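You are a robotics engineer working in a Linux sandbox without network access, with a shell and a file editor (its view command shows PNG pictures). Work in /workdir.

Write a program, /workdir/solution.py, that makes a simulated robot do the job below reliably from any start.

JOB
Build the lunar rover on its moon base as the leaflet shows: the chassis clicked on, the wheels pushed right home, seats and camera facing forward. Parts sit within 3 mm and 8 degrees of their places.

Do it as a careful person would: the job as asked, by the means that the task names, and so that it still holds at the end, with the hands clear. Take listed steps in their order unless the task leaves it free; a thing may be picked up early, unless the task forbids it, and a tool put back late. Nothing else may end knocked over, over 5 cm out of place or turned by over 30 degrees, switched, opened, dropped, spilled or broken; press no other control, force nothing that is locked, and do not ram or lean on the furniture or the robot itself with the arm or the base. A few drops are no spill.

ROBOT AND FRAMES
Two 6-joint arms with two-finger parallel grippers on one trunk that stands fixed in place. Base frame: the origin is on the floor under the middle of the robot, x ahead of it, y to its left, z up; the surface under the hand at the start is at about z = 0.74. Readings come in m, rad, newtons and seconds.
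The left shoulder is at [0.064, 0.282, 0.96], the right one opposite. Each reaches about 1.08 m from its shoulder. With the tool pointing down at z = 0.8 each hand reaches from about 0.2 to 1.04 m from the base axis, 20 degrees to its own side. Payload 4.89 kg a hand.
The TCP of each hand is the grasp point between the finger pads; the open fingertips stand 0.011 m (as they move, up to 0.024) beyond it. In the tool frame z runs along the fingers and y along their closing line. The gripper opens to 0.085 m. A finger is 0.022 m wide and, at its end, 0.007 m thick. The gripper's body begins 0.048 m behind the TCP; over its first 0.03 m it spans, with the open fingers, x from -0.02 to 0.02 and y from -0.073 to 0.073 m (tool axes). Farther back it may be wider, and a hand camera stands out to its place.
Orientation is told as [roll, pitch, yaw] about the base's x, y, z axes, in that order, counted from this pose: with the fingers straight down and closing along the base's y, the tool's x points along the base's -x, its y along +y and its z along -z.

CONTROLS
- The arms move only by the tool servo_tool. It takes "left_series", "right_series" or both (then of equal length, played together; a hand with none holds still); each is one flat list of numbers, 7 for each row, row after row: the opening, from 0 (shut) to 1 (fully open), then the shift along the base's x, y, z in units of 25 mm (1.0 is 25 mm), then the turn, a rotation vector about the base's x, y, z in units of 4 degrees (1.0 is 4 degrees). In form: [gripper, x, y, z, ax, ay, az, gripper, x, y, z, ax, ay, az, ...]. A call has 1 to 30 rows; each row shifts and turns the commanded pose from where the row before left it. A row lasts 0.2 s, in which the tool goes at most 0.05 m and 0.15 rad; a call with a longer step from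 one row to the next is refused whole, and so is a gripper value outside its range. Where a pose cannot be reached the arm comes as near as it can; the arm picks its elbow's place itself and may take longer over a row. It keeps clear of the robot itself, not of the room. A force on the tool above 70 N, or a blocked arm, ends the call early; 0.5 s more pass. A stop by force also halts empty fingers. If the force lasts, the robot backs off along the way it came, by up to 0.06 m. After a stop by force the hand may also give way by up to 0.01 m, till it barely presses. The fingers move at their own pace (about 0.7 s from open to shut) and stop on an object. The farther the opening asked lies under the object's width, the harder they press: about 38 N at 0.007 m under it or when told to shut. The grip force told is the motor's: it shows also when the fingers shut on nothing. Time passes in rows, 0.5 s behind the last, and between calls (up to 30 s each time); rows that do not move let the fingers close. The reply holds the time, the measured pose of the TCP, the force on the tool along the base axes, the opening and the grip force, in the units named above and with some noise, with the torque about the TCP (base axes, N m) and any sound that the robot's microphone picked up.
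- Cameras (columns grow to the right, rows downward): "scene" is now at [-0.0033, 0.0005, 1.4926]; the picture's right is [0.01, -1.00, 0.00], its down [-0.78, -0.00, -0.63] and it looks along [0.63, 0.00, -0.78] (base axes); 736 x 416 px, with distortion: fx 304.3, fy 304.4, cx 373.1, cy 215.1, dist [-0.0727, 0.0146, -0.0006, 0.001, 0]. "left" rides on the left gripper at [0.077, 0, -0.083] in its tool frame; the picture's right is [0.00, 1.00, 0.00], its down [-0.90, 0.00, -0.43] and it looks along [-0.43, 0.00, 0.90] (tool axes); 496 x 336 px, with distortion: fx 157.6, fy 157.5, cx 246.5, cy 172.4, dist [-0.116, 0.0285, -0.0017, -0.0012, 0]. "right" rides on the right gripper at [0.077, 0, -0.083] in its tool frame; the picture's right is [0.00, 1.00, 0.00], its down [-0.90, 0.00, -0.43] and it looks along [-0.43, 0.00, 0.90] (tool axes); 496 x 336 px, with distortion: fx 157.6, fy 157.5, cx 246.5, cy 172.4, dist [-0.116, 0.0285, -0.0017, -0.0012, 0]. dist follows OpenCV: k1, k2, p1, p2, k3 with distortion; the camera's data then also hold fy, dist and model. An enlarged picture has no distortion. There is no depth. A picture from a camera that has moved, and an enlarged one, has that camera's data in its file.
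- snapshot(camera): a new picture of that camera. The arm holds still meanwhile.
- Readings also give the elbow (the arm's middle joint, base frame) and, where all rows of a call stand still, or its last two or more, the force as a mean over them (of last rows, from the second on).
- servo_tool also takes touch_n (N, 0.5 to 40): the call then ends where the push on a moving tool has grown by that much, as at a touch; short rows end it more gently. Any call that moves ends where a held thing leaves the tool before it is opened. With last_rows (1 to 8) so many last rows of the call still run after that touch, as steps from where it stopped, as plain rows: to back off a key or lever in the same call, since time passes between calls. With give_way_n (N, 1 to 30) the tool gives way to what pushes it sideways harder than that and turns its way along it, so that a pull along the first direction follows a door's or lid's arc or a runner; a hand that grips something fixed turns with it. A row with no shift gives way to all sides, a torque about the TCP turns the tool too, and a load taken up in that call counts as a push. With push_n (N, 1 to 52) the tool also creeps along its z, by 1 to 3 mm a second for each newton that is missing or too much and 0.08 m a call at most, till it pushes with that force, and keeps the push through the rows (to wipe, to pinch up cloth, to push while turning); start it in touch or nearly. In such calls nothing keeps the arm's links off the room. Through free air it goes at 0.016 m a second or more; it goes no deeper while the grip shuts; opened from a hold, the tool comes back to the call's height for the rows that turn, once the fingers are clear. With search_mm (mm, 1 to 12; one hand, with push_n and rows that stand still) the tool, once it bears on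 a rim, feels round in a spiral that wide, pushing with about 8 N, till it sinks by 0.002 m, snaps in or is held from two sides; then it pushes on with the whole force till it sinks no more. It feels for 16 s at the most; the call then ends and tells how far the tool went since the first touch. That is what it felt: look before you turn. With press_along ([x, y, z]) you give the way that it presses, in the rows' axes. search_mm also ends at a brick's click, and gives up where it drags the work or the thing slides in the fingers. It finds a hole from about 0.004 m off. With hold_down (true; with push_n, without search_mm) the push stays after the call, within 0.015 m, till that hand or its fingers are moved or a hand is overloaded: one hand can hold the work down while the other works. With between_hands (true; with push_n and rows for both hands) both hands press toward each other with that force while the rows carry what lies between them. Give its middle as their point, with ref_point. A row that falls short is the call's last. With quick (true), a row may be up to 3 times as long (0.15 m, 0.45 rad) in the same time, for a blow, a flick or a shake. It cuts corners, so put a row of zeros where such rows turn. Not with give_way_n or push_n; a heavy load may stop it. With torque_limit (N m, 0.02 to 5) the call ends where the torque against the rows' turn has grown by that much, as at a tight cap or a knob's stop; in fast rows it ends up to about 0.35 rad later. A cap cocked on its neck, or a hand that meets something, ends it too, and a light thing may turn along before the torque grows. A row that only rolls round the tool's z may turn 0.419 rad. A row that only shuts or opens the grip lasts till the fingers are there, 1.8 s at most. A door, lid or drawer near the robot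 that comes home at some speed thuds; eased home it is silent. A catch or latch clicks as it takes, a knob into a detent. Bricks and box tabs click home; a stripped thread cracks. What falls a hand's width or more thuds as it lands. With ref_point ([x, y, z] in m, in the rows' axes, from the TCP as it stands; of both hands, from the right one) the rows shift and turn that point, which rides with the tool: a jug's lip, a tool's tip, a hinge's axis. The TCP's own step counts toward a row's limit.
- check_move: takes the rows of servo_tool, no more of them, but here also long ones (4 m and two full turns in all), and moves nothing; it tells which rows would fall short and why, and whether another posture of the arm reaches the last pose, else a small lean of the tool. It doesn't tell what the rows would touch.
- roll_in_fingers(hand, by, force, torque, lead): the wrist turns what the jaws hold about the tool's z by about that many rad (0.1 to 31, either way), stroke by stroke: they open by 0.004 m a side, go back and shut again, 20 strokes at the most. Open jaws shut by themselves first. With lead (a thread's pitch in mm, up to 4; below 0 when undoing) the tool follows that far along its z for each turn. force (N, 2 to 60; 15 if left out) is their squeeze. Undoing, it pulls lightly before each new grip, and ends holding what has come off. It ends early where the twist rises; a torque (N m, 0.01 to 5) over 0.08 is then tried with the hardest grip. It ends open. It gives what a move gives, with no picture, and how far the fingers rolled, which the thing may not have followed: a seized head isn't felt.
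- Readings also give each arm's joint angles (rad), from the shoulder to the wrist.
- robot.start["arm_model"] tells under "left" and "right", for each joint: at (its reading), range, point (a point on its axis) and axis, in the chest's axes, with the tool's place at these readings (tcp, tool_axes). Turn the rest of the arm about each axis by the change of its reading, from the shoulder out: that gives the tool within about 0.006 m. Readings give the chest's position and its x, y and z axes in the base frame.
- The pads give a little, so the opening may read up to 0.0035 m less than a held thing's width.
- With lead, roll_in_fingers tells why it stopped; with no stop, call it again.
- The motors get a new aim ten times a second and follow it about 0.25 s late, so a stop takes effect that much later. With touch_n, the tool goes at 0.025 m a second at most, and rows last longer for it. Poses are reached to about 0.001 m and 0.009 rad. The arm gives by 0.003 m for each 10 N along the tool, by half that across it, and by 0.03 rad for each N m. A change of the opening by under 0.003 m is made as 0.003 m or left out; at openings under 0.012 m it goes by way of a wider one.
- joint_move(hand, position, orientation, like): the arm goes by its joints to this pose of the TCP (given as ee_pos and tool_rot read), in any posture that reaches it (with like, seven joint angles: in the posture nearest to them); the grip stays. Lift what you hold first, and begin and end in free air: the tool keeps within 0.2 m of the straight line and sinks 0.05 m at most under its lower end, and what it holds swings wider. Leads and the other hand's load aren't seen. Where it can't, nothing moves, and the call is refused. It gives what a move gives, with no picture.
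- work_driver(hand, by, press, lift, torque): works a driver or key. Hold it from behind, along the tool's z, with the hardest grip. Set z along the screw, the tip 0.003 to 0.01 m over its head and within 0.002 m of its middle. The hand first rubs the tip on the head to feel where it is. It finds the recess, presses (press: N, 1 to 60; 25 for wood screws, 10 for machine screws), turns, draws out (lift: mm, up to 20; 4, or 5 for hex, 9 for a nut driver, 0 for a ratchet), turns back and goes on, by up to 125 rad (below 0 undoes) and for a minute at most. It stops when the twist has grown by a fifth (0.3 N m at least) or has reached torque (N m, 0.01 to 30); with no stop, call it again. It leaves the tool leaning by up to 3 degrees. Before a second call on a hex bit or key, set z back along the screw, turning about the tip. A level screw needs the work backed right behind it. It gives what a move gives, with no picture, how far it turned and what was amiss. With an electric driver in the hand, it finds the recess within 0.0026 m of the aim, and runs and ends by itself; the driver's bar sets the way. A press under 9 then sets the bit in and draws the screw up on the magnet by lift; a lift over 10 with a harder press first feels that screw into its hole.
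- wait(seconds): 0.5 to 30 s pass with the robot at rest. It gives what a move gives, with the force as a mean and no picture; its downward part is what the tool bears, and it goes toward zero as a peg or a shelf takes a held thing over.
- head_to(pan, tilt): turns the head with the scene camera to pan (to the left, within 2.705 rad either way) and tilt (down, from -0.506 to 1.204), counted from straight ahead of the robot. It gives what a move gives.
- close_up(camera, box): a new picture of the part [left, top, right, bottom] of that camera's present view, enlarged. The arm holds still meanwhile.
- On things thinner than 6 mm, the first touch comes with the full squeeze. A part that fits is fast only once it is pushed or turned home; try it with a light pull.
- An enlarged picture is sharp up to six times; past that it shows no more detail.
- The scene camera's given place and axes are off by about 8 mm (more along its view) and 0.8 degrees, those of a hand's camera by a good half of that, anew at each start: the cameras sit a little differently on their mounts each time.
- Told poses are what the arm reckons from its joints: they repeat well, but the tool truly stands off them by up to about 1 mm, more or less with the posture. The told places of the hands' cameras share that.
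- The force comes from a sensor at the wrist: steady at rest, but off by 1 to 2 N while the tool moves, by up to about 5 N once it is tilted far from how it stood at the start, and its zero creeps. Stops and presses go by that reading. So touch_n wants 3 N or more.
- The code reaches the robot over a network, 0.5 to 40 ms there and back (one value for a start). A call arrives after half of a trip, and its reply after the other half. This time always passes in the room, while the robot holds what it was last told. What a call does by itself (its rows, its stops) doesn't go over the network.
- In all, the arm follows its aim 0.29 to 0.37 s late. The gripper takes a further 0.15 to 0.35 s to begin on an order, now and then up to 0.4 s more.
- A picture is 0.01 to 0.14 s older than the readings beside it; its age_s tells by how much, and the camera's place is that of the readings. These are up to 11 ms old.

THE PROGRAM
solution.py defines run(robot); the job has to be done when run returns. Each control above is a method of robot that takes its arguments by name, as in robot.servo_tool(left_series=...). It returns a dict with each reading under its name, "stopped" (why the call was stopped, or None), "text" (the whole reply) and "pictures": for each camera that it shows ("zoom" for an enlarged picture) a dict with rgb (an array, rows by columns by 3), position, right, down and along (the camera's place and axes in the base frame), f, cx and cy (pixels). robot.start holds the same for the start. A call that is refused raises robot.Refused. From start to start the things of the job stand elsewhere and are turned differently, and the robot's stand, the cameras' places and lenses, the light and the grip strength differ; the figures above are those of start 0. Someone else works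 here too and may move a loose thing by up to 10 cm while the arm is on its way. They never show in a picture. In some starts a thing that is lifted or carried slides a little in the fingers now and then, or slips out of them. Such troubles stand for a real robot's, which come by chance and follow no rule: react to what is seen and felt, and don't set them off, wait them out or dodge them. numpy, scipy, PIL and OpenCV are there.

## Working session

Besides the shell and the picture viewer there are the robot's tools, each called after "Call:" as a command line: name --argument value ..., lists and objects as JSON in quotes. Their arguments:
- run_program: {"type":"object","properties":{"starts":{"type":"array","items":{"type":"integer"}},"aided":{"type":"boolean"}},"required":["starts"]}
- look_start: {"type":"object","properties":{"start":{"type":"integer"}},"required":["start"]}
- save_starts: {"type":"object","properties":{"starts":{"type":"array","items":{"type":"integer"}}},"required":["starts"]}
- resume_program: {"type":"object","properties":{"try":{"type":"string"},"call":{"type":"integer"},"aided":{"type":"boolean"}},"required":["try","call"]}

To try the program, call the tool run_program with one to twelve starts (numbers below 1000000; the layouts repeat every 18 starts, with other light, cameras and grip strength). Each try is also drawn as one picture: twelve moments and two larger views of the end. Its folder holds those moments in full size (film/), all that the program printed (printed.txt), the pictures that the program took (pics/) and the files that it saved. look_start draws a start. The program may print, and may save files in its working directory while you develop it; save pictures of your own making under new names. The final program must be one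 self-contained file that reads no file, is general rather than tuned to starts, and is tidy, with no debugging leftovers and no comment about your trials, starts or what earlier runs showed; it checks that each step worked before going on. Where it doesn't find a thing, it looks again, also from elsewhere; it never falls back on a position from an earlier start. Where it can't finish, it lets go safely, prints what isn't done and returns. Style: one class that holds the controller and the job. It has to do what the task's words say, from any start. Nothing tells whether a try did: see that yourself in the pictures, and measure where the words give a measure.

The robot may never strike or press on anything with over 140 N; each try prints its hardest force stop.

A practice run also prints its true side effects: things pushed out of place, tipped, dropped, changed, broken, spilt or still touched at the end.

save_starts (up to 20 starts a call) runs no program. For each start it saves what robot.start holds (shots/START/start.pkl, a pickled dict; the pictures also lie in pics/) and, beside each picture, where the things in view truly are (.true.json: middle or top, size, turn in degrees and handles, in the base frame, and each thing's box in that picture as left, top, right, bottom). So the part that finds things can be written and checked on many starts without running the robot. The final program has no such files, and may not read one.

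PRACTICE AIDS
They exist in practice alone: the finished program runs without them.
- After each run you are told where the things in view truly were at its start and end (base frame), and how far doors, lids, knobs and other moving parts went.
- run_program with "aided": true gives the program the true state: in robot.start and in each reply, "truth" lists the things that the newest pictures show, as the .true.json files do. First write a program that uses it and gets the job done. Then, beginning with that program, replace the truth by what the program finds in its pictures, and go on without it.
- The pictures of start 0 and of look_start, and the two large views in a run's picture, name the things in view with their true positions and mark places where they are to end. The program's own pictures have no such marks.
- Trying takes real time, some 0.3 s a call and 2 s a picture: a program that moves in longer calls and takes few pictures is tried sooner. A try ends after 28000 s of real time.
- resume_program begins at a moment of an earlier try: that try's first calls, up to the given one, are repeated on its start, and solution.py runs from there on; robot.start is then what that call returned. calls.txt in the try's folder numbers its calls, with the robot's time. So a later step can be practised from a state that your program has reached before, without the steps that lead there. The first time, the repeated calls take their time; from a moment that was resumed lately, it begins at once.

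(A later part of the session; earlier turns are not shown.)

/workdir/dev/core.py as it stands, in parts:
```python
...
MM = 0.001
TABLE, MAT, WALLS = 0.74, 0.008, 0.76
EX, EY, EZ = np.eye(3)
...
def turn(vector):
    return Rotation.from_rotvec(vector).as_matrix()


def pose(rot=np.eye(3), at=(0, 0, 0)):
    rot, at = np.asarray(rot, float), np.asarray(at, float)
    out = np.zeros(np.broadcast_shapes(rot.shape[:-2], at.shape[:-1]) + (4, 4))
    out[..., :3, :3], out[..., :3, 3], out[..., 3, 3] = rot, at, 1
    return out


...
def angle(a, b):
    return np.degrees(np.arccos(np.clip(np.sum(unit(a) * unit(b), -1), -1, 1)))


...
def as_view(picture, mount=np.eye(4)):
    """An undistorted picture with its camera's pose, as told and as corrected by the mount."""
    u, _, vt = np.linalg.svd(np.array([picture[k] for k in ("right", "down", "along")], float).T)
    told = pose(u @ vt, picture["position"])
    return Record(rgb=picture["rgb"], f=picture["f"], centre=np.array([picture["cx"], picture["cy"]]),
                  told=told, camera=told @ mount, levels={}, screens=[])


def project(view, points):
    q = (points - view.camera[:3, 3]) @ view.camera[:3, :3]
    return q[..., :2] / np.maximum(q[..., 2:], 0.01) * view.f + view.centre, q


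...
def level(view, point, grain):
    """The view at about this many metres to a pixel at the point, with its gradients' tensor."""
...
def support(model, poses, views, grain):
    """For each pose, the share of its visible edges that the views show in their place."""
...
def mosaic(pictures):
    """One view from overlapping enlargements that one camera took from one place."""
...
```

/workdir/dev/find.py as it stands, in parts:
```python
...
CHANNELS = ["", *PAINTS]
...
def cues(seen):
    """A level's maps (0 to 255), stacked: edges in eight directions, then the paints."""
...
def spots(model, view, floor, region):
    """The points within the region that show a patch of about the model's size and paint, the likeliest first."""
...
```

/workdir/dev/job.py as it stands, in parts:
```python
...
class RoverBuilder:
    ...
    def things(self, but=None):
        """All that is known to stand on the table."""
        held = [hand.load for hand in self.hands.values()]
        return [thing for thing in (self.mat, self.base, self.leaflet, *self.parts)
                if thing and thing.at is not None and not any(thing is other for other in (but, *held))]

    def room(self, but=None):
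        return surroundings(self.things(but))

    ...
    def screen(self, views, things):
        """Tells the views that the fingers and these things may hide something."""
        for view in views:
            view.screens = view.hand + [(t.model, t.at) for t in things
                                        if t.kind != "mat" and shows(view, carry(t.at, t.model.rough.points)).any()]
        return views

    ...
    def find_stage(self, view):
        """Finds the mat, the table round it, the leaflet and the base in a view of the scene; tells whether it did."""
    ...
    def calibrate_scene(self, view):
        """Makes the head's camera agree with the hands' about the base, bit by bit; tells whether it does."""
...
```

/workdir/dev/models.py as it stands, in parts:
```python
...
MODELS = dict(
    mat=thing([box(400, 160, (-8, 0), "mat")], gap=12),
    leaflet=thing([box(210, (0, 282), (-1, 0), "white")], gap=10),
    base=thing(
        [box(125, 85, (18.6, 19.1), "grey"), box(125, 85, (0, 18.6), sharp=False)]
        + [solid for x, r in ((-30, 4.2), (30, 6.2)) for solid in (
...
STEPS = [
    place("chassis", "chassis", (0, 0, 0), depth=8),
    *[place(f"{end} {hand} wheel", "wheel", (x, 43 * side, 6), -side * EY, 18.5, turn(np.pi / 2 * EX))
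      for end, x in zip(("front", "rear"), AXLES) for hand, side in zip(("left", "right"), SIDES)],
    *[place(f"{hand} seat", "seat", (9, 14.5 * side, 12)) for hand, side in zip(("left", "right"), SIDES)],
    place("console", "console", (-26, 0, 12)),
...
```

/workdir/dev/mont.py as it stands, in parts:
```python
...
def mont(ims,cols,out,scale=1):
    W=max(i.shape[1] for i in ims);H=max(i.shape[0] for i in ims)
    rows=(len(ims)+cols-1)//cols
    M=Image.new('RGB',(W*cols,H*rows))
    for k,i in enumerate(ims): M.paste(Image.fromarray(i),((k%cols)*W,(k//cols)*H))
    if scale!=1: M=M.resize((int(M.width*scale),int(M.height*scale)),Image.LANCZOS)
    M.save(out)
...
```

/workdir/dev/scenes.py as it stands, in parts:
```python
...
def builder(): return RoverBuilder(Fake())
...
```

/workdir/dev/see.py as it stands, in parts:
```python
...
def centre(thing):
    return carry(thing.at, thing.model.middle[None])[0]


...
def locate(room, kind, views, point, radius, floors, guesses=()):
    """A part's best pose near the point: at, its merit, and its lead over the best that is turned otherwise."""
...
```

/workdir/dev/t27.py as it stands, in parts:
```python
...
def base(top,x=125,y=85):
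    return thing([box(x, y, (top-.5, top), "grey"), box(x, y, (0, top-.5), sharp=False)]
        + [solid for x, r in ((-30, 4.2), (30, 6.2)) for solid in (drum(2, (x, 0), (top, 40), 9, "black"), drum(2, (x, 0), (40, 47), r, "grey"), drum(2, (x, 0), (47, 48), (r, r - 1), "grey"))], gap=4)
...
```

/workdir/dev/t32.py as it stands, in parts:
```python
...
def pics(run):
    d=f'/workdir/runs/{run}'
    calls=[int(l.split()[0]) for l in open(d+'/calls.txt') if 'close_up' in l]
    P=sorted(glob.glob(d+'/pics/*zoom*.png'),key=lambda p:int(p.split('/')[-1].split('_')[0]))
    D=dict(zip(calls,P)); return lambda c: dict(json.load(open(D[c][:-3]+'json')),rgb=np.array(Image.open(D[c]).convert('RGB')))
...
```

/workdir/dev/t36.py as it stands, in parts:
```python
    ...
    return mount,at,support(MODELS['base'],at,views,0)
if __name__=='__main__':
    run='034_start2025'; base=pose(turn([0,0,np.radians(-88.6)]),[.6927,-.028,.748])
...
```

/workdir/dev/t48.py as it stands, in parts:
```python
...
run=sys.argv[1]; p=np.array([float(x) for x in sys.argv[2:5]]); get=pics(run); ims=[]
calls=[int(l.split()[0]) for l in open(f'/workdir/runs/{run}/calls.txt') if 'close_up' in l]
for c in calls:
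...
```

View /tmp/o.png

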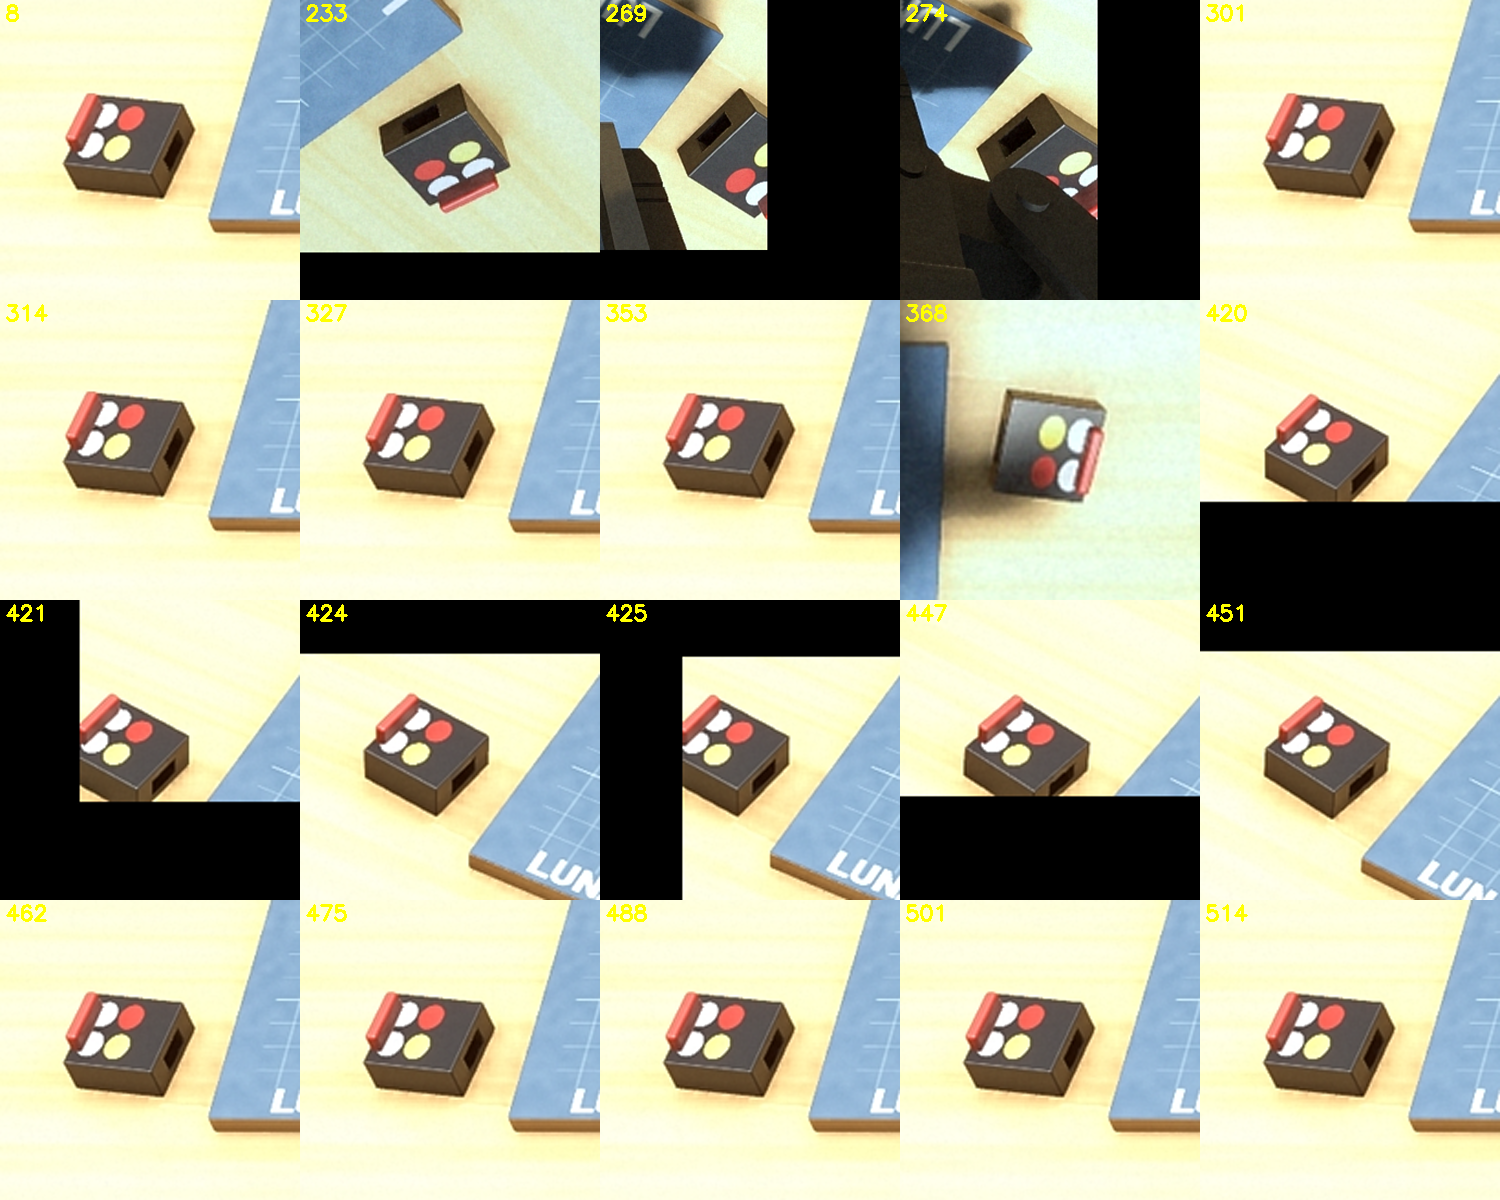

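```bash
cd /workdir/dev; export PYTHONPATH=.:$PYTHONPATH OMP_NUM_THREADS=1; cat > t49.py <<'P'
from t36 import *
def head(run,base,calls=None,built=0):
    get=pics(run); first=[int(l.split()[0]) for l in open(f'/workdir/runs/{run}/calls.txt') if 'close_up' in l][:12]
    me=builder(); v=as_view(mosaic([get(c) for c in first])); v.hand=[]; me.find_stage(v)
    me.base.at=pose(turn([0,0,np.radians(base[2])]),[base[0],base[1],.748]); assert me.calibrate_scene(v)
    if calls: v=as_view(mosaic([get(c) for c in calls]),me.scene_mount); v.hand=[]
    me.find_stage(v)
    for p,s in zip(me.parts[:built],STEPS): p.at=me.base.at@s.home; p.step=s
    me.screen([v],me.things()); return me,v
def show(v,true,M,names):
    uv=project(v,true)[0].astype(int); crop=v.rgb[uv[1]-100:uv[1]+100,uv[0]-150:uv[0]+150]
    L=level(v,true,2*min(M.grain,2*MM)); c=cues(L); u=project(L,true)[0].astype(int); k=v.f/L.f; a,b=int(100/k),int(150/k)
    mont([cv2.resize(crop,(600,400),interpolation=cv2.INTER_CUBIC)]+[cv2.resize(np.dstack([c[8+CHANNELS.index(n)][u[1]-a:u[1]+a,u[0]-b:u[0]+b]]*3),(600,400),interpolation=cv2.INTER_NEAREST) for n in names],2,'/tmp/o.png')
    return crop
if __name__=='__main__':
    me,v=head('037_start3017',(.732,-.05,-90),range(297,309),7); M=MODELS['console']; true=np.array([.583,.383,.751])
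    S=spots(M,v,TABLE+MAT,me.bench); d=np.linalg.norm((S-true)[:,:2],axis=1); print(len(S),d.argmin(),d.min())
    f=locate(me.room(),'console',[v],true,.02,[.74]); print(f.merit,centre(f),angle(f.at[:3,2],EZ),support(M,f.at,[v],.5*MM))
    crop=show(v,true,M,('','black','wood'))
    for p in ((100,165),(120,145),(128,150),(30,30),(160,100)): c=crop[p].astype(float)+3; print(p,c,np.log(c[[0,2]]/c[1]))
P
python t49.py
```

```text
28 6 0.09275132916829594
0.6335719478099947 [0.584 0.384 0.749] 89.29847319050747 [0.844]
(100, 165) [94. 88. 85.] [ 0.066 -0.035]
(120, 145) [92. 71. 47.] [ 0.259 -0.413]
(128, 150) [93. 69. 42.] [ 0.298 -0.496]
(30, 30) [257. 257. 214.] [ 0.    -0.183]
(160, 100) [258. 258. 234.] [ 0.    -0.098]
```

View /tmp/o.png

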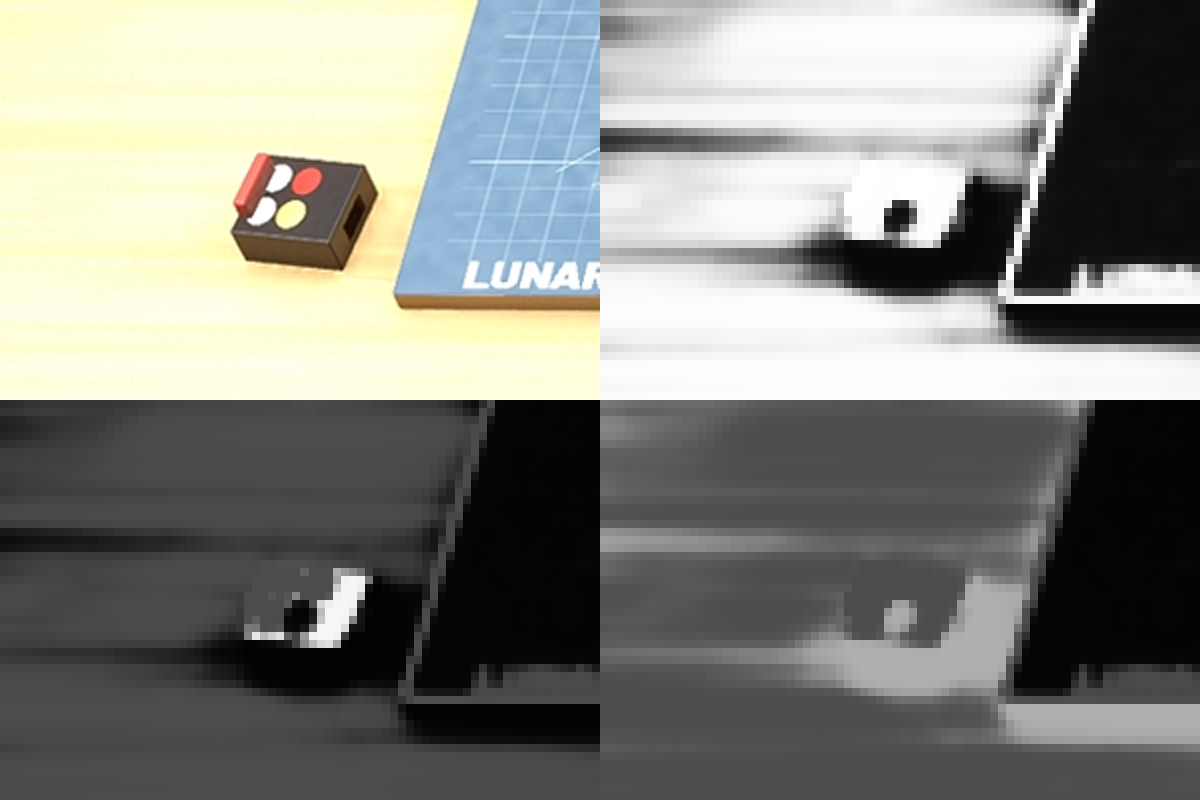

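```bash
cd /workdir/dev; wc -l core.py find.py models.py plan.py see.py job.py
```

```text
  423 core.py
  177 find.py
  116 models.py
  282 plan.py
  194 see.py
  647 job.py
 1839 total
```

```bash
cd /workdir/dev; cat find.py
```

```text
from core import *
from scipy import sparse

# ---------------------------------------------------------------- searching a picture

# For each paint: stretches of tint (log red/green, log blue/green), each with its range of brightness.
PAINTS = dict(
    mat=[((-0.17, 0.15), (-0.28, 0.23), (50, 200)), ((-0.22, 0.18), (-0.5, 0.4), (1, 60))],
    wood=[((0.08, -0.27), (0.29, -0.47), (20, 260))],
    navy=[((-0.3, 0.4), (-0.65, 0.6), (10, 170)), ((-0.06, 0.26), (-0.3, 0.7), (25, 200))],
    black=[((-0.1, 0.08), (0.1, -0.12), (1, 85))],
    grey=[((-0.07, 0.05), (0.07, -0.11), (35, 240))],
    white=[((-0.05, 0.03), (0.07, -0.11), (65, 260))],
    gold=[((0.05, -0.6), (0.45, -1.8), (15, 260))],
    orange=[((0.45, -0.25), (0.9, -0.6), (20, 260)), ((0.7, -0.2), (0.95, -1.1), (20, 150))],
    red=[((0.5, -0.05), (1.2, -0.25), (20, 260))],
)
CHANNELS = ["", *PAINTS]


def tints(image):
    """Each pixel's tint, freed of the camera's colour cast where the mat shows it, and its brightness."""
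    red, green, blue = (cv2.GaussianBlur(np.float32(colour), (0, 0), 0.7) + 3 for colour in cv2.split(image))
    u, v, light = np.log(red / green), np.log(blue / green), (red + green + blue) / 3 - 2
    lit_mat = (np.hypot(u + 0.23, v - 0.19) < 0.14) & (light > 70)
    if lit_mat.mean() > 0.04:
        u, v = u - np.median(u[lit_mat]) - 0.23, v - np.median(v[lit_mat]) + 0.19
    return u, v, light


def paint_maps(u, v, light):
    """For each paint, how well (0 to 1) each pixel speaks for a thing of that paint; under "", for any thing."""
    spread = 0.055 + 1.5 / light
    like = {}
    for paint, stretches in PAINTS.items():
        for (u0, v0), (u1, v1), (dim, bright) in stretches:
            du, dv = u1 - u0, v1 - v0
            t = np.clip(((u - u0) * du + (v - v0) * dv) / (du * du + dv * dv), 0, 1)
            off = ((u - u0 - t * du) ** 2 + (v - v0 - t * dv) ** 2) / spread ** 2
            off += (np.log(np.clip(light, dim, bright) / light) / 0.2) ** 2
            like[paint] = np.maximum(like.get(paint, 0), np.exp(-off / 2))
    ground = np.maximum(like["mat"], like["wood"])
    thing = np.max([like[p] for p in like if p not in ("mat", "wood")], 0) + 0.03
    maps = {p: (0.7 * like[p] + 0.3 * thing) / (ground + thing) for p in like}
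    return maps | {"": thing / (ground + thing), "mat": like["mat"] / (ground + thing)}


def cues(seen):
    """A level's maps (0 to 255), stacked: edges in eight directions, then the paints."""
    if not seen.stack:
        stack, colours = np.zeros((8 + len(CHANNELS), *seen.image.shape[:2]), np.uint8), tints(seen.image)
        for k, t in enumerate(np.arange(8) * np.pi / 8):
            sureness = edge_strength(seen.tensor, np.float32([np.cos(t), np.sin(t)]))[1]
            stack[k] = 255 * np.minimum(cv2.GaussianBlur(sureness, (0, 0), 0.9), 1)
        for top in range(0, len(seen.image), 64):
            paints = paint_maps(*(layer[top:top + 64] for layer in colours))
            stack[8:, top:top + 64] = [255 * paints[paint] for paint in CHANNELS]
        seen.stack.append(stack)
    return seen.stack[0]


def hit_plane(view, uv, height):
    """Where the rays through these pixels meet the level plane(s)."""
    ray = np.concatenate([(uv - view.centre) / view.f, np.ones_like(uv[..., :1])], -1) @ view.camera[:3, :3].T
    eye = view.camera[:3, 3]
    return eye + ray * ((height - eye[2]) / np.minimum(ray[..., 2], -1e-3))[..., None]


def skin_samples(model, poses, view):
    """The surface samples' pixels, the channels of their paints, and their weights (0: unseen)."""
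    eye = carry(inv(poses), view.camera[None, :3, 3])
    facing = np.sum(unit(eye - model.skin) * model.skin_normal, -1)
    weight = np.where(facing > 0.2, facing, 0) * ~shaded(model.hulls, model.skin + model.skin_normal * 0.3 * MM, eye, 0)
    channel = 8 + np.array([CHANNELS.index(p) for p in model.skin_paint])
    points = carry(poses, model.skin)
    return points, np.broadcast_to(channel, weight.shape), weight * (model.skin_paint != "")


def search(model, turns, view, point, radius, floor, keep):
    """The poses that suit the view best, among those of these turns that rest on the floor near the point."""
    seen = level(view, point, model.grain)
    rough = model.rough
    height = floor - ((rough.points - model.middle) @ turns[:, 2].T).min(0)
    centre = project(seen, point)[0]

    def standing(uv):
        return pose(turns, hit_plane(seen, uv, height) - turns @ model.middle)

    poses = standing(centre)
    points, weight = outline(rough, carry(inv(poses), seen.camera[None, :3, 3])[:, 0])
    uv, _, normal = edge_pixels(rough, poses, carry(poses, points), seen)
    channel = np.round(np.arctan2(normal[..., 1], normal[..., 0]) * 8 / np.pi).astype(int) % 8
    skin, skin_channel, skin_weight = skin_samples(rough, poses, seen)
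    uv = np.round(np.concatenate([uv, project(seen, skin)[0]], 1)).astype(int)
    channel = np.c_[channel, skin_channel]
    weight = np.concatenate([share * w / (w.sum(1, keepdims=True) + 1)
                             for share, w in ((0.65, weight), (0.35, skin_weight))], 1)
    reach = int(radius * seen.f / project(seen, point)[1][2]) + 1
    stack = cues(seen)
    rows = np.nonzero(weight)[0]
    uv, channel, weight = uv[weight > 0], channel[weight > 0], weight[weight > 0]
    low, high = uv.min(0) - reach, uv.max(0) + reach + 1
    xs, ys = (np.clip(np.arange(low[k], high[k]), 0, stack.shape[2 - k] - 1) for k in (0, 1))
    patches = np.lib.stride_tricks.sliding_window_view(stack[:, ys[:, None], xs], (2 * reach + 1,) * 2, (1, 2))
    cells, columns = np.unique(np.ravel_multi_index((channel, *(uv - low - reach).T[::-1]), patches.shape[:3]),
                               return_inverse=True)
    table = sparse.csr_matrix((weight.astype(np.float32), (rows, columns)), (len(turns), len(cells)))
    cells = np.unravel_index(cells, patches.shape[:3])
    scores = np.hstack([table @ patches[..., line, :][cells] for line in range(2 * reach + 1)])
    offsets = np.stack(np.unravel_index(scores.argmax(1), patches.shape[3:])[::-1], -1) - reach
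    best = np.argsort(-scores.max(1))[:keep]
    return standing(centre + offsets)[best]


def merit(model, poses, views, grain):
    """How well (0 to 1) each pose suits the views: edges and paints are there, faces are plain, and enough shows."""
    poses = np.reshape(poses, (-1, 4, 4))
    sums = np.zeros((6, len(poses)))
    for view in views:
        seen = level(view, carry(poses, model.middle[None]).mean((0, 1)), model.grain)
        points, channel, facing = skin_samples(model, poses, seen)
        uv = project(seen, points)[0]
        weight = facing * in_picture(seen, uv) * unscreened(seen, points)
        x, y = np.moveaxis(np.round(uv).astype(int) * (weight > 0)[..., None], -1, 0)
        plain = weight * model.plain
        paint, clutter = cues(seen)[channel, y, x] / 255, cues(seen)[:8, y, x].max(0) / 255
        sums += np.sum([weight * paint, weight, plain * clutter, plain, weight, facing], 2)
    painted, cluttered, shown = sums[::2] / (sums[1::2] + 1)
    return (0.7 * support(model, poses, views, grain) + 0.3 * painted - 0.25 * (cluttered - 0.2)
            - 0.8 * np.maximum(0.45 - shown, 0))


def disc(radius):
    return cv2.getStructuringElement(cv2.MORPH_ELLIPSE, (2 * int(radius) + 1,) * 2)


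def table_edge(view, mat):
    """How far the table reaches before the mat's middle; the mat's y points away from the robot."""
    depths = np.arange(0.17, 0.34, 0.002)
    grid = np.array([[(x, -depth, -0.008) for x in np.linspace(-0.4, 0.4, 40)] for depth in depths])
    light = np.log(sample(view.rgb, project(view, carry(mat, grid))[0]).mean(2) + 20)
    drop = np.median(light[:-3] - light[3:], 1)
    return depths[np.argmax(drop > 0.6 * drop.max()) + 2]


def woodwork(view, mat):
    """The points of the mat on which wooden pegs and cradles stand."""
    seen = level(view, mat[:3, 3], 2 * MM)
    grid = carry(mat, flat_grid(0.38, 0.14, 3 * MM))
    return grid[sample(cues(seen)[8 + CHANNELS.index("wood")], project(seen, grid)[0]) > 110]


def spots(model, view, floor, region):
    """The points within the region that show a patch of about the model's size and paint, the likeliest first."""
    middle = hit_plane(view, np.array(view.rgb.shape[1::-1]) / 2, floor)
    seen = level(view, middle, 2 * min(model.grain, 2 * MM))
    things, own = cues(seen)[[8, 8 + CHANNELS.index(model.solids[0].paint)]] / np.float32(255)
    size = model.size * seen.f / project(seen, middle)[1][2]
    taken = cv2.morphologyEx(np.uint8(cv2.GaussianBlur(things, (0, 0), 2) > 0.4), cv2.MORPH_OPEN, disc(2 * size))
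    for other, at in view.screens:
        for solid in other.solids:
            cv2.fillConvexPoly(taken, cv2.convexHull(project(seen, carry(at, corners(solid)))[0].astype(np.int32)), 1)
    table = cv2.fillConvexPoly(np.zeros_like(taken), cv2.convexHull(project(seen, region)[0].astype(np.int32)), 1)
    free = table > cv2.dilate(taken, disc(2))
    response = cv2.GaussianBlur(own * free, (0, 0), 0.5 * size)
    response -= 0.3 * cv2.GaussianBlur(things * free, (0, 0), 1.5 * size)
    peaks = np.argwhere((response == cv2.dilate(response, disc(0.7 * size))) & (response > 0.03))
    peaks = peaks[np.argsort(-response[tuple(peaks.T)])]
    return hit_plane(seen, peaks[:, ::-1], floor + model.middle[2])


def postures(ups, yaw_step, yaw_range=360):
    """The turns that point each of these directions of a model upward, at every yaw."""
    ups = unit(np.array(ups, float) + [0, 1e-6, 0])
    tips = turn(unit(np.cross(ups, EZ)) * np.radians(angle(ups, EZ))[:, None])
    yaws = turn(np.outer(np.radians(np.arange(0, yaw_range, yaw_step)), EZ))
    return (yaws @ tips[:, None]).reshape(-1, 3, 3)
```

```bash
cd /workdir/dev; cat see.py; cat t49.py
```

```text
from plan import *

# ---------------------------------------------------------------- finding the kit's things

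HAND_DOUBT = np.array([0.003, 0.003, 0.006, 0.008, 0.008, 0.008])
SCENE_DOUBT = np.array([0.005, 0.005, 0.012, 0.01, 0.01, 0.01])
JOGS = 2.5 * MM * np.r_[FACES, list(itertools.product((-0.7, 0.7), repeat=3))]


def centre(thing):
    return carry(thing.at, thing.model.middle[None])[0]


def beside(point, others, distance):
    return any(np.linalg.norm((other - point)[:2]) < distance for other in others)


def within(region, point):
    return cv2.pointPolygonTest(cv2.convexHull(np.float32(region[:, :2])), tuple(point[:2]), False) > 0


def apart(kind, poses, other):
    """How far (m) and by how many degrees the poses of a part differ from another, its symmetry apart."""
    tipped, turned = (angle(poses[..., :3, k], other[:3, k]) for k in (2, 0))
    if kind == "wheel":
        tipped = np.minimum(tipped, 180 - tipped)
    turned = {1: turned, 2: np.minimum(turned, 180 - turned)}.get(len(SAME[kind]), 0)
    return np.linalg.norm(poses[..., :3, 3] - other[:3, 3], axis=-1), np.maximum(tipped, turned)


def distinct(kind, poses, scores, count):
    """The best poses and their scores, without those that nearly repeat a better one."""
    kept = []
    for k in np.argsort(-scores):
        way, turned = apart(kind, poses[kept], poses[k])
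        if len(kept) < count and ((way > 2 * MM) | (turned > 10)).all():
            kept.append(k)
    return poses[kept], scores[kept]


def unrest(room, model, poses):
    """A penalty for poses that are sunk into the ground or, off the base, float over it."""
    points = carry(poses, model.rough.points)
    sunk = (ground(room, points, -3 * MM) - points[..., 2]).max(1)
    afloat = (points[..., 2] - ground(room, points, 3 * MM)).min(1) * ~over(room.slabs[-1], points).any(1)
    return 0.03 * np.clip(np.maximum(sunk, afloat) / MM - 1.5, 0, 4)


def clashes(sighting, things):
    """Whether a good deal of what was sighted would lie within these things."""
    points = carry(sighting.at, sighting.model.rough.points)
    return sum(inside(t.model.hulls, carry(inv(t.at), points), MM).mean() for t in things) > 0.35


def locate(room, kind, views, point, radius, floors, guesses=()):
    """A part's best pose near the point: at, its merit, and its lead over the best that is turned otherwise."""
    model, lone = MODELS[kind], len(views) == 1
    ways = np.diag([1, 1, 0.3, 0.7, 0.7, 1]) if lone else ANYHOW
    poses = np.concatenate([search(model, TURNS[kind], view, point, radius, floor, 24 if lone else 40 // len(floors))
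                            for view in views for floor in floors] + [np.reshape(guesses, (-1, 4, 4))])
    poses = np.concatenate([fit(model.rough, poses, views, model.grain * np.array(grains), ways)
                            for grains in ([[1]] if lone else [[1.6, 1], [0.8]])])
    poses, _ = distinct(kind, poses, merit(model, poses, views, 0.7 * model.grain), 5 if lone else 10)
    poses = fit(model, poses, views, [0.7 * model.grain, 0.5 * MM][:len(views)], ways)
    scores = merit(model, poses, views, 0.5 * MM) - unrest(room, model, poses) * (0.3 if lone else 1)
    if not lone and scores.max() < 0.72:
        jogged = shift(JOGS)[:, None] @ distinct(kind, poses, scores, 2)[0]
        poses = np.r_[poses, fit(model, jogged, views, [0.5 * MM])]
        scores = merit(model, poses, views, 0.5 * MM) - unrest(room, model, poses)
    poses, scores = distinct(kind, poses, scores + 0.03 * (poses[:, 2, 2] > 0.9) * lone, 10)
    rivals = scores[apart(kind, poses, poses[0])[1] > 30]
    return Record(kind=kind, model=model, at=poses[0], merit=scores[0], lead=scores[0] - rivals.max(initial=0))


def find_flat(kind, turns, view, points, radius, floor):
    """The best pose of the mat, the base or the leaflet near one of the points, and its merit."""
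    model = MODELS[kind]
    poses = np.concatenate([search(model, turns, view, point, radius, floor, 4) for point in points])
    poses = fit(model, poses, [view], [model.grain, model.grain / 3], LEVEL)
    scores = merit(model, poses, [view], model.grain / 3)
    return poses[scores.argmax()], scores.max()


def hand_eye(views, point):
    """From a hand's views of the base near the point: the worst view's support, the camera's mount, the base's pose."""
    model, found = MODELS["base"], []
    for at in [find_flat("base", postures([EZ], 4, 180), view, [point], 0.04, TABLE + MAT)[0] for view in views]:
        for view in views:
            view.camera = view.told
        mount, (at,) = calibrate(views, [(model, at, LEVEL)], MM * np.array([6, 4, 3, 2, 1.5, 0]), HAND_DOUBT)
        found.append((min(support(model, at, [view], 0)[0] for view in views), mount, at))
    return max(found, key=lambda each: each[0])


def gauge(view, mat):
    """Corrects the head's view roughly by the mat's known size; gives the mat's pose."""
    model, found = MODELS["mat"], []
    for aside in (0, -0.015, 0.015, -0.03, 0.03):
        view.camera = view.told
        things = [(model, mat @ shift(0, aside, 0), LEVEL)]
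        _, (at,) = calibrate([view], things, MM * np.array([5, 5, 2]), 2 * SCENE_DOUBT)
        found.append((merit(model, at, [view], 2 * MM)[0], view.camera, at))
    _, view.camera, at = max(found, key=lambda each: each[0])
    return at


def settle(room, kind, at):
    """A loose part's pose, put right by what follows from its resting on the ground, where it nearly does."""
    model, up = MODELS[kind], at[2, :3]
    exact = unit(up * (np.abs(up) > 0.05))
    if np.abs(exact).max() > 0.999 or kind == "wheel":
        at = at @ shift(model.middle) @ pose(turn(np.cross(exact, up))) @ shift(-model.middle)
    points = carry(at, model.points)
    least, most = ((ground(room, points, margin) - points[:, 2]).max() for margin in (-3 * MM, 3 * MM))
    rise = np.clip(0, least, most)
    return shift(0, 0, rise * (abs(rise) < 2.5 * MM)) @ at


def sideways(model, at, view, upward=1.0):
    """The two shifts that move a thing across the view's line of sight; upward weighs their part along z."""
    sight = unit(carry(at, model.middle[None])[0] - view.camera[:3, 3])
    right = unit(np.cross(view.camera[:3, 1], sight))
    return np.pad(unit(np.array([right, np.cross(sight, right)]) * [1, 1, upward]), ((0, 0), (0, 3)))


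def realign(model, at, view, upward=1.0):
    """The pose shifted a little, to where one view shows the thing, and its support there."""
    poses = np.concatenate([fit(model, at, [view], grains, sideways(model, at, view, upward))
                            for grains in ([0.4 * MM], [0.8 * MM, 0.4 * MM])])
    scores = support(model, poses, [view], 0.4 * MM)
    return poses[scores.argmax()], scores.max()


def in_fingers(model, at, view):
    """A held part's pose from a view, given the pose that it should have; None if the view doesn't show it.

    One view tells distance poorly, so the plainest account wins: it sits as before, it has slid down, or else.
    """
    across = view.tool[:3, 1]
    down = unit(across * across[2] - EZ)
    pads, grains = (view.tool @ shift(0, 0, 0.012))[:3, 3], [0.8 * MM, 0.4 * MM]
    lower = [shift(drop * MM * down) for drop in (0, 3, 6, 10, 14)]
    tipped = [shift(pads) @ pose(turn(tilt * across)) @ shift(-pads) for tilt in (0, -0.2, 0.2, -0.45, 0.45)]
    poses = np.concatenate([
        [realign(model, at, view)[0]],
        fit(model, lower @ at, [view], grains, np.pad([across, down], ((0, 0), (0, 3)))),
        fit(model, [low @ tip @ at for low in lower[::2] for tip in tipped], [view], grains)])
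    scores = support(model, poses, [view], 0.4 * MM)
    middles = carry(np.r_[poses, [at]], model.middle[None])[:, 0]
    moves, sight = middles[:-1] - middles[-1], unit(middles[-1] - view.camera[:3, 3])
    moved, turned = np.linalg.norm(moves, axis=1), np.degrees(np.linalg.norm(differences(at, poses)[1], axis=1))
    doubts = 0.2 + 40 * np.maximum(np.abs(moves @ sight) - 1.5 * MM, 0) + 0.015 * np.maximum(turned - 7, 0)
    doubts[:1 + len(lower)] = [0.2 * (moved[0] > 0.8 * MM)] + [0.04] * len(lower)
    doubts += 3 * moved
    best = np.argmax(scores - doubts)
    return poses[best] if scores[best] > 0.28 else None


def seated(part, home, way, views):
    """Whether the views show a part at its home, and not short of it along its way on, nor turned round."""
    starts = shift(-np.outer([0, 2.5, 5, 7.5], way) * MM) @ home
    slid = fit(part.model, starts, views, [0.8 * MM], [np.r_[way, 0, 0, 0]])
    poses = np.r_[[home], slid, [home @ pose(turn(np.pi * EZ))]]
    off, turned = apart(part.kind, poses, home)
    there = (off < 2 * MM) & (turned < 90)
    scores = support(part.model, poses, views, 0.8 * MM)
    return scores[there].max() > max(0.35, scores[~there].max(initial=0) - 0.04)


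def shows(view, point):
    return (np.abs(project(view, point)[0] / view.rgb.shape[1::-1] - 0.5) < 0.48).all(-1)


def assembly(things, focus):
    """One model of the things as they stand, in the robot's frame."""
    whole = {key: np.concatenate([getattr(t.model, key) @ t.at[:3, :3].T for t in things])
             for key in ("tangent", "face_a", "face_b")}
    whole |= {key: np.concatenate([getattr(t.model, key) for t in things]) for key in ("rounding", "limb")}
    hulls, owner = [], []
    for t in things:
        owner += list(np.where(t.model.owner < 0, -1, t.model.owner + len(hulls)))
        hulls += [(n @ t.at[:3, :3].T, d + n @ t.at[:3, :3].T @ t.at[:3, 3]) for n, d in t.model.hulls]
    return Record(**whole, point=np.concatenate([carry(t.at, t.model.point) for t in things]), hulls=hulls,
                  owner=np.array(owner), middle=focus, size=0.05, round=False)


def zoom_box(lens, direction, half_angle):
    """The box of a camera's plain picture round a direction (camera's frame), this high to either side."""
    size = np.array(lens["rgb"].shape[1::-1])
    x = direction[:2] / direction[2]
    middle = (lens["cx"], lens["cy"]) + lens["f"] * x * (1 + lens["dist"][0] * (x @ x) + lens["dist"][1] * (x @ x) ** 2)
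    half = size / size[1] * np.clip(lens["f"] * half_angle, size[1] / 12, size[1] / 2.2)
    middle = np.clip(middle, half, size - half)
    return [round(c) for c in (*(middle - half), *(middle + half))]
from t36 import *
def head(run,base,calls=None,built=0):
    get=pics(run); first=[int(l.split()[0]) for l in open(f'/workdir/runs/{run}/calls.txt') if 'close_up' in l][:12]
    me=builder(); v=as_view(mosaic([get(c) for c in first])); v.hand=[]; me.find_stage(v)
    me.base.at=pose(turn([0,0,np.radians(base[2])]),[base[0],base[1],.748]); assert me.calibrate_scene(v)
    if calls: v=as_view(mosaic([get(c) for c in calls]),me.scene_mount); v.hand=[]
    me.find_stage(v)
    for p,s in zip(me.parts[:built],STEPS): p.at=me.base.at@s.home; p.step=s
    me.screen([v],me.things()); return me,v
def show(v,true,M,names):
    uv=project(v,true)[0].astype(int); crop=v.rgb[uv[1]-100:uv[1]+100,uv[0]-150:uv[0]+150]
    L=level(v,true,2*min(M.grain,2*MM)); c=cues(L); u=project(L,true)[0].astype(int); k=v.f/L.f; a,b=int(100/k),int(150/k)
    mont([cv2.resize(crop,(600,400),interpolation=cv2.INTER_CUBIC)]+[cv2.resize(np.dstack([c[8+CHANNELS.index(n)][u[1]-a:u[1]+a,u[0]-b:u[0]+b]]*3),(600,400),interpolation=cv2.INTER_NEAREST) for n in names],2,'/tmp/o.png')
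    return crop
if __name__=='__main__':
    me,v=head('037_start3017',(.732,-.05,-90),range(297,309),7); M=MODELS['console']; true=np.array([.583,.383,.751])
    S=spots(M,v,TABLE+MAT,me.bench); d=np.linalg.norm((S-true)[:,:2],axis=1); print(len(S),d.argmin(),d.min())
    f=locate(me.room(),'console',[v],true,.02,[.74]); print(f.merit,centre(f),angle(f.at[:3,2],EZ),support(M,f.at,[v],.5*MM))
    crop=show(v,true,M,('','black','wood'))
    for p in ((100,165),(120,145),(128,150),(30,30),(160,100)): c=crop[p].astype(float)+3; print(p,c,np.log(c[[0,2]]/c[1]))
```

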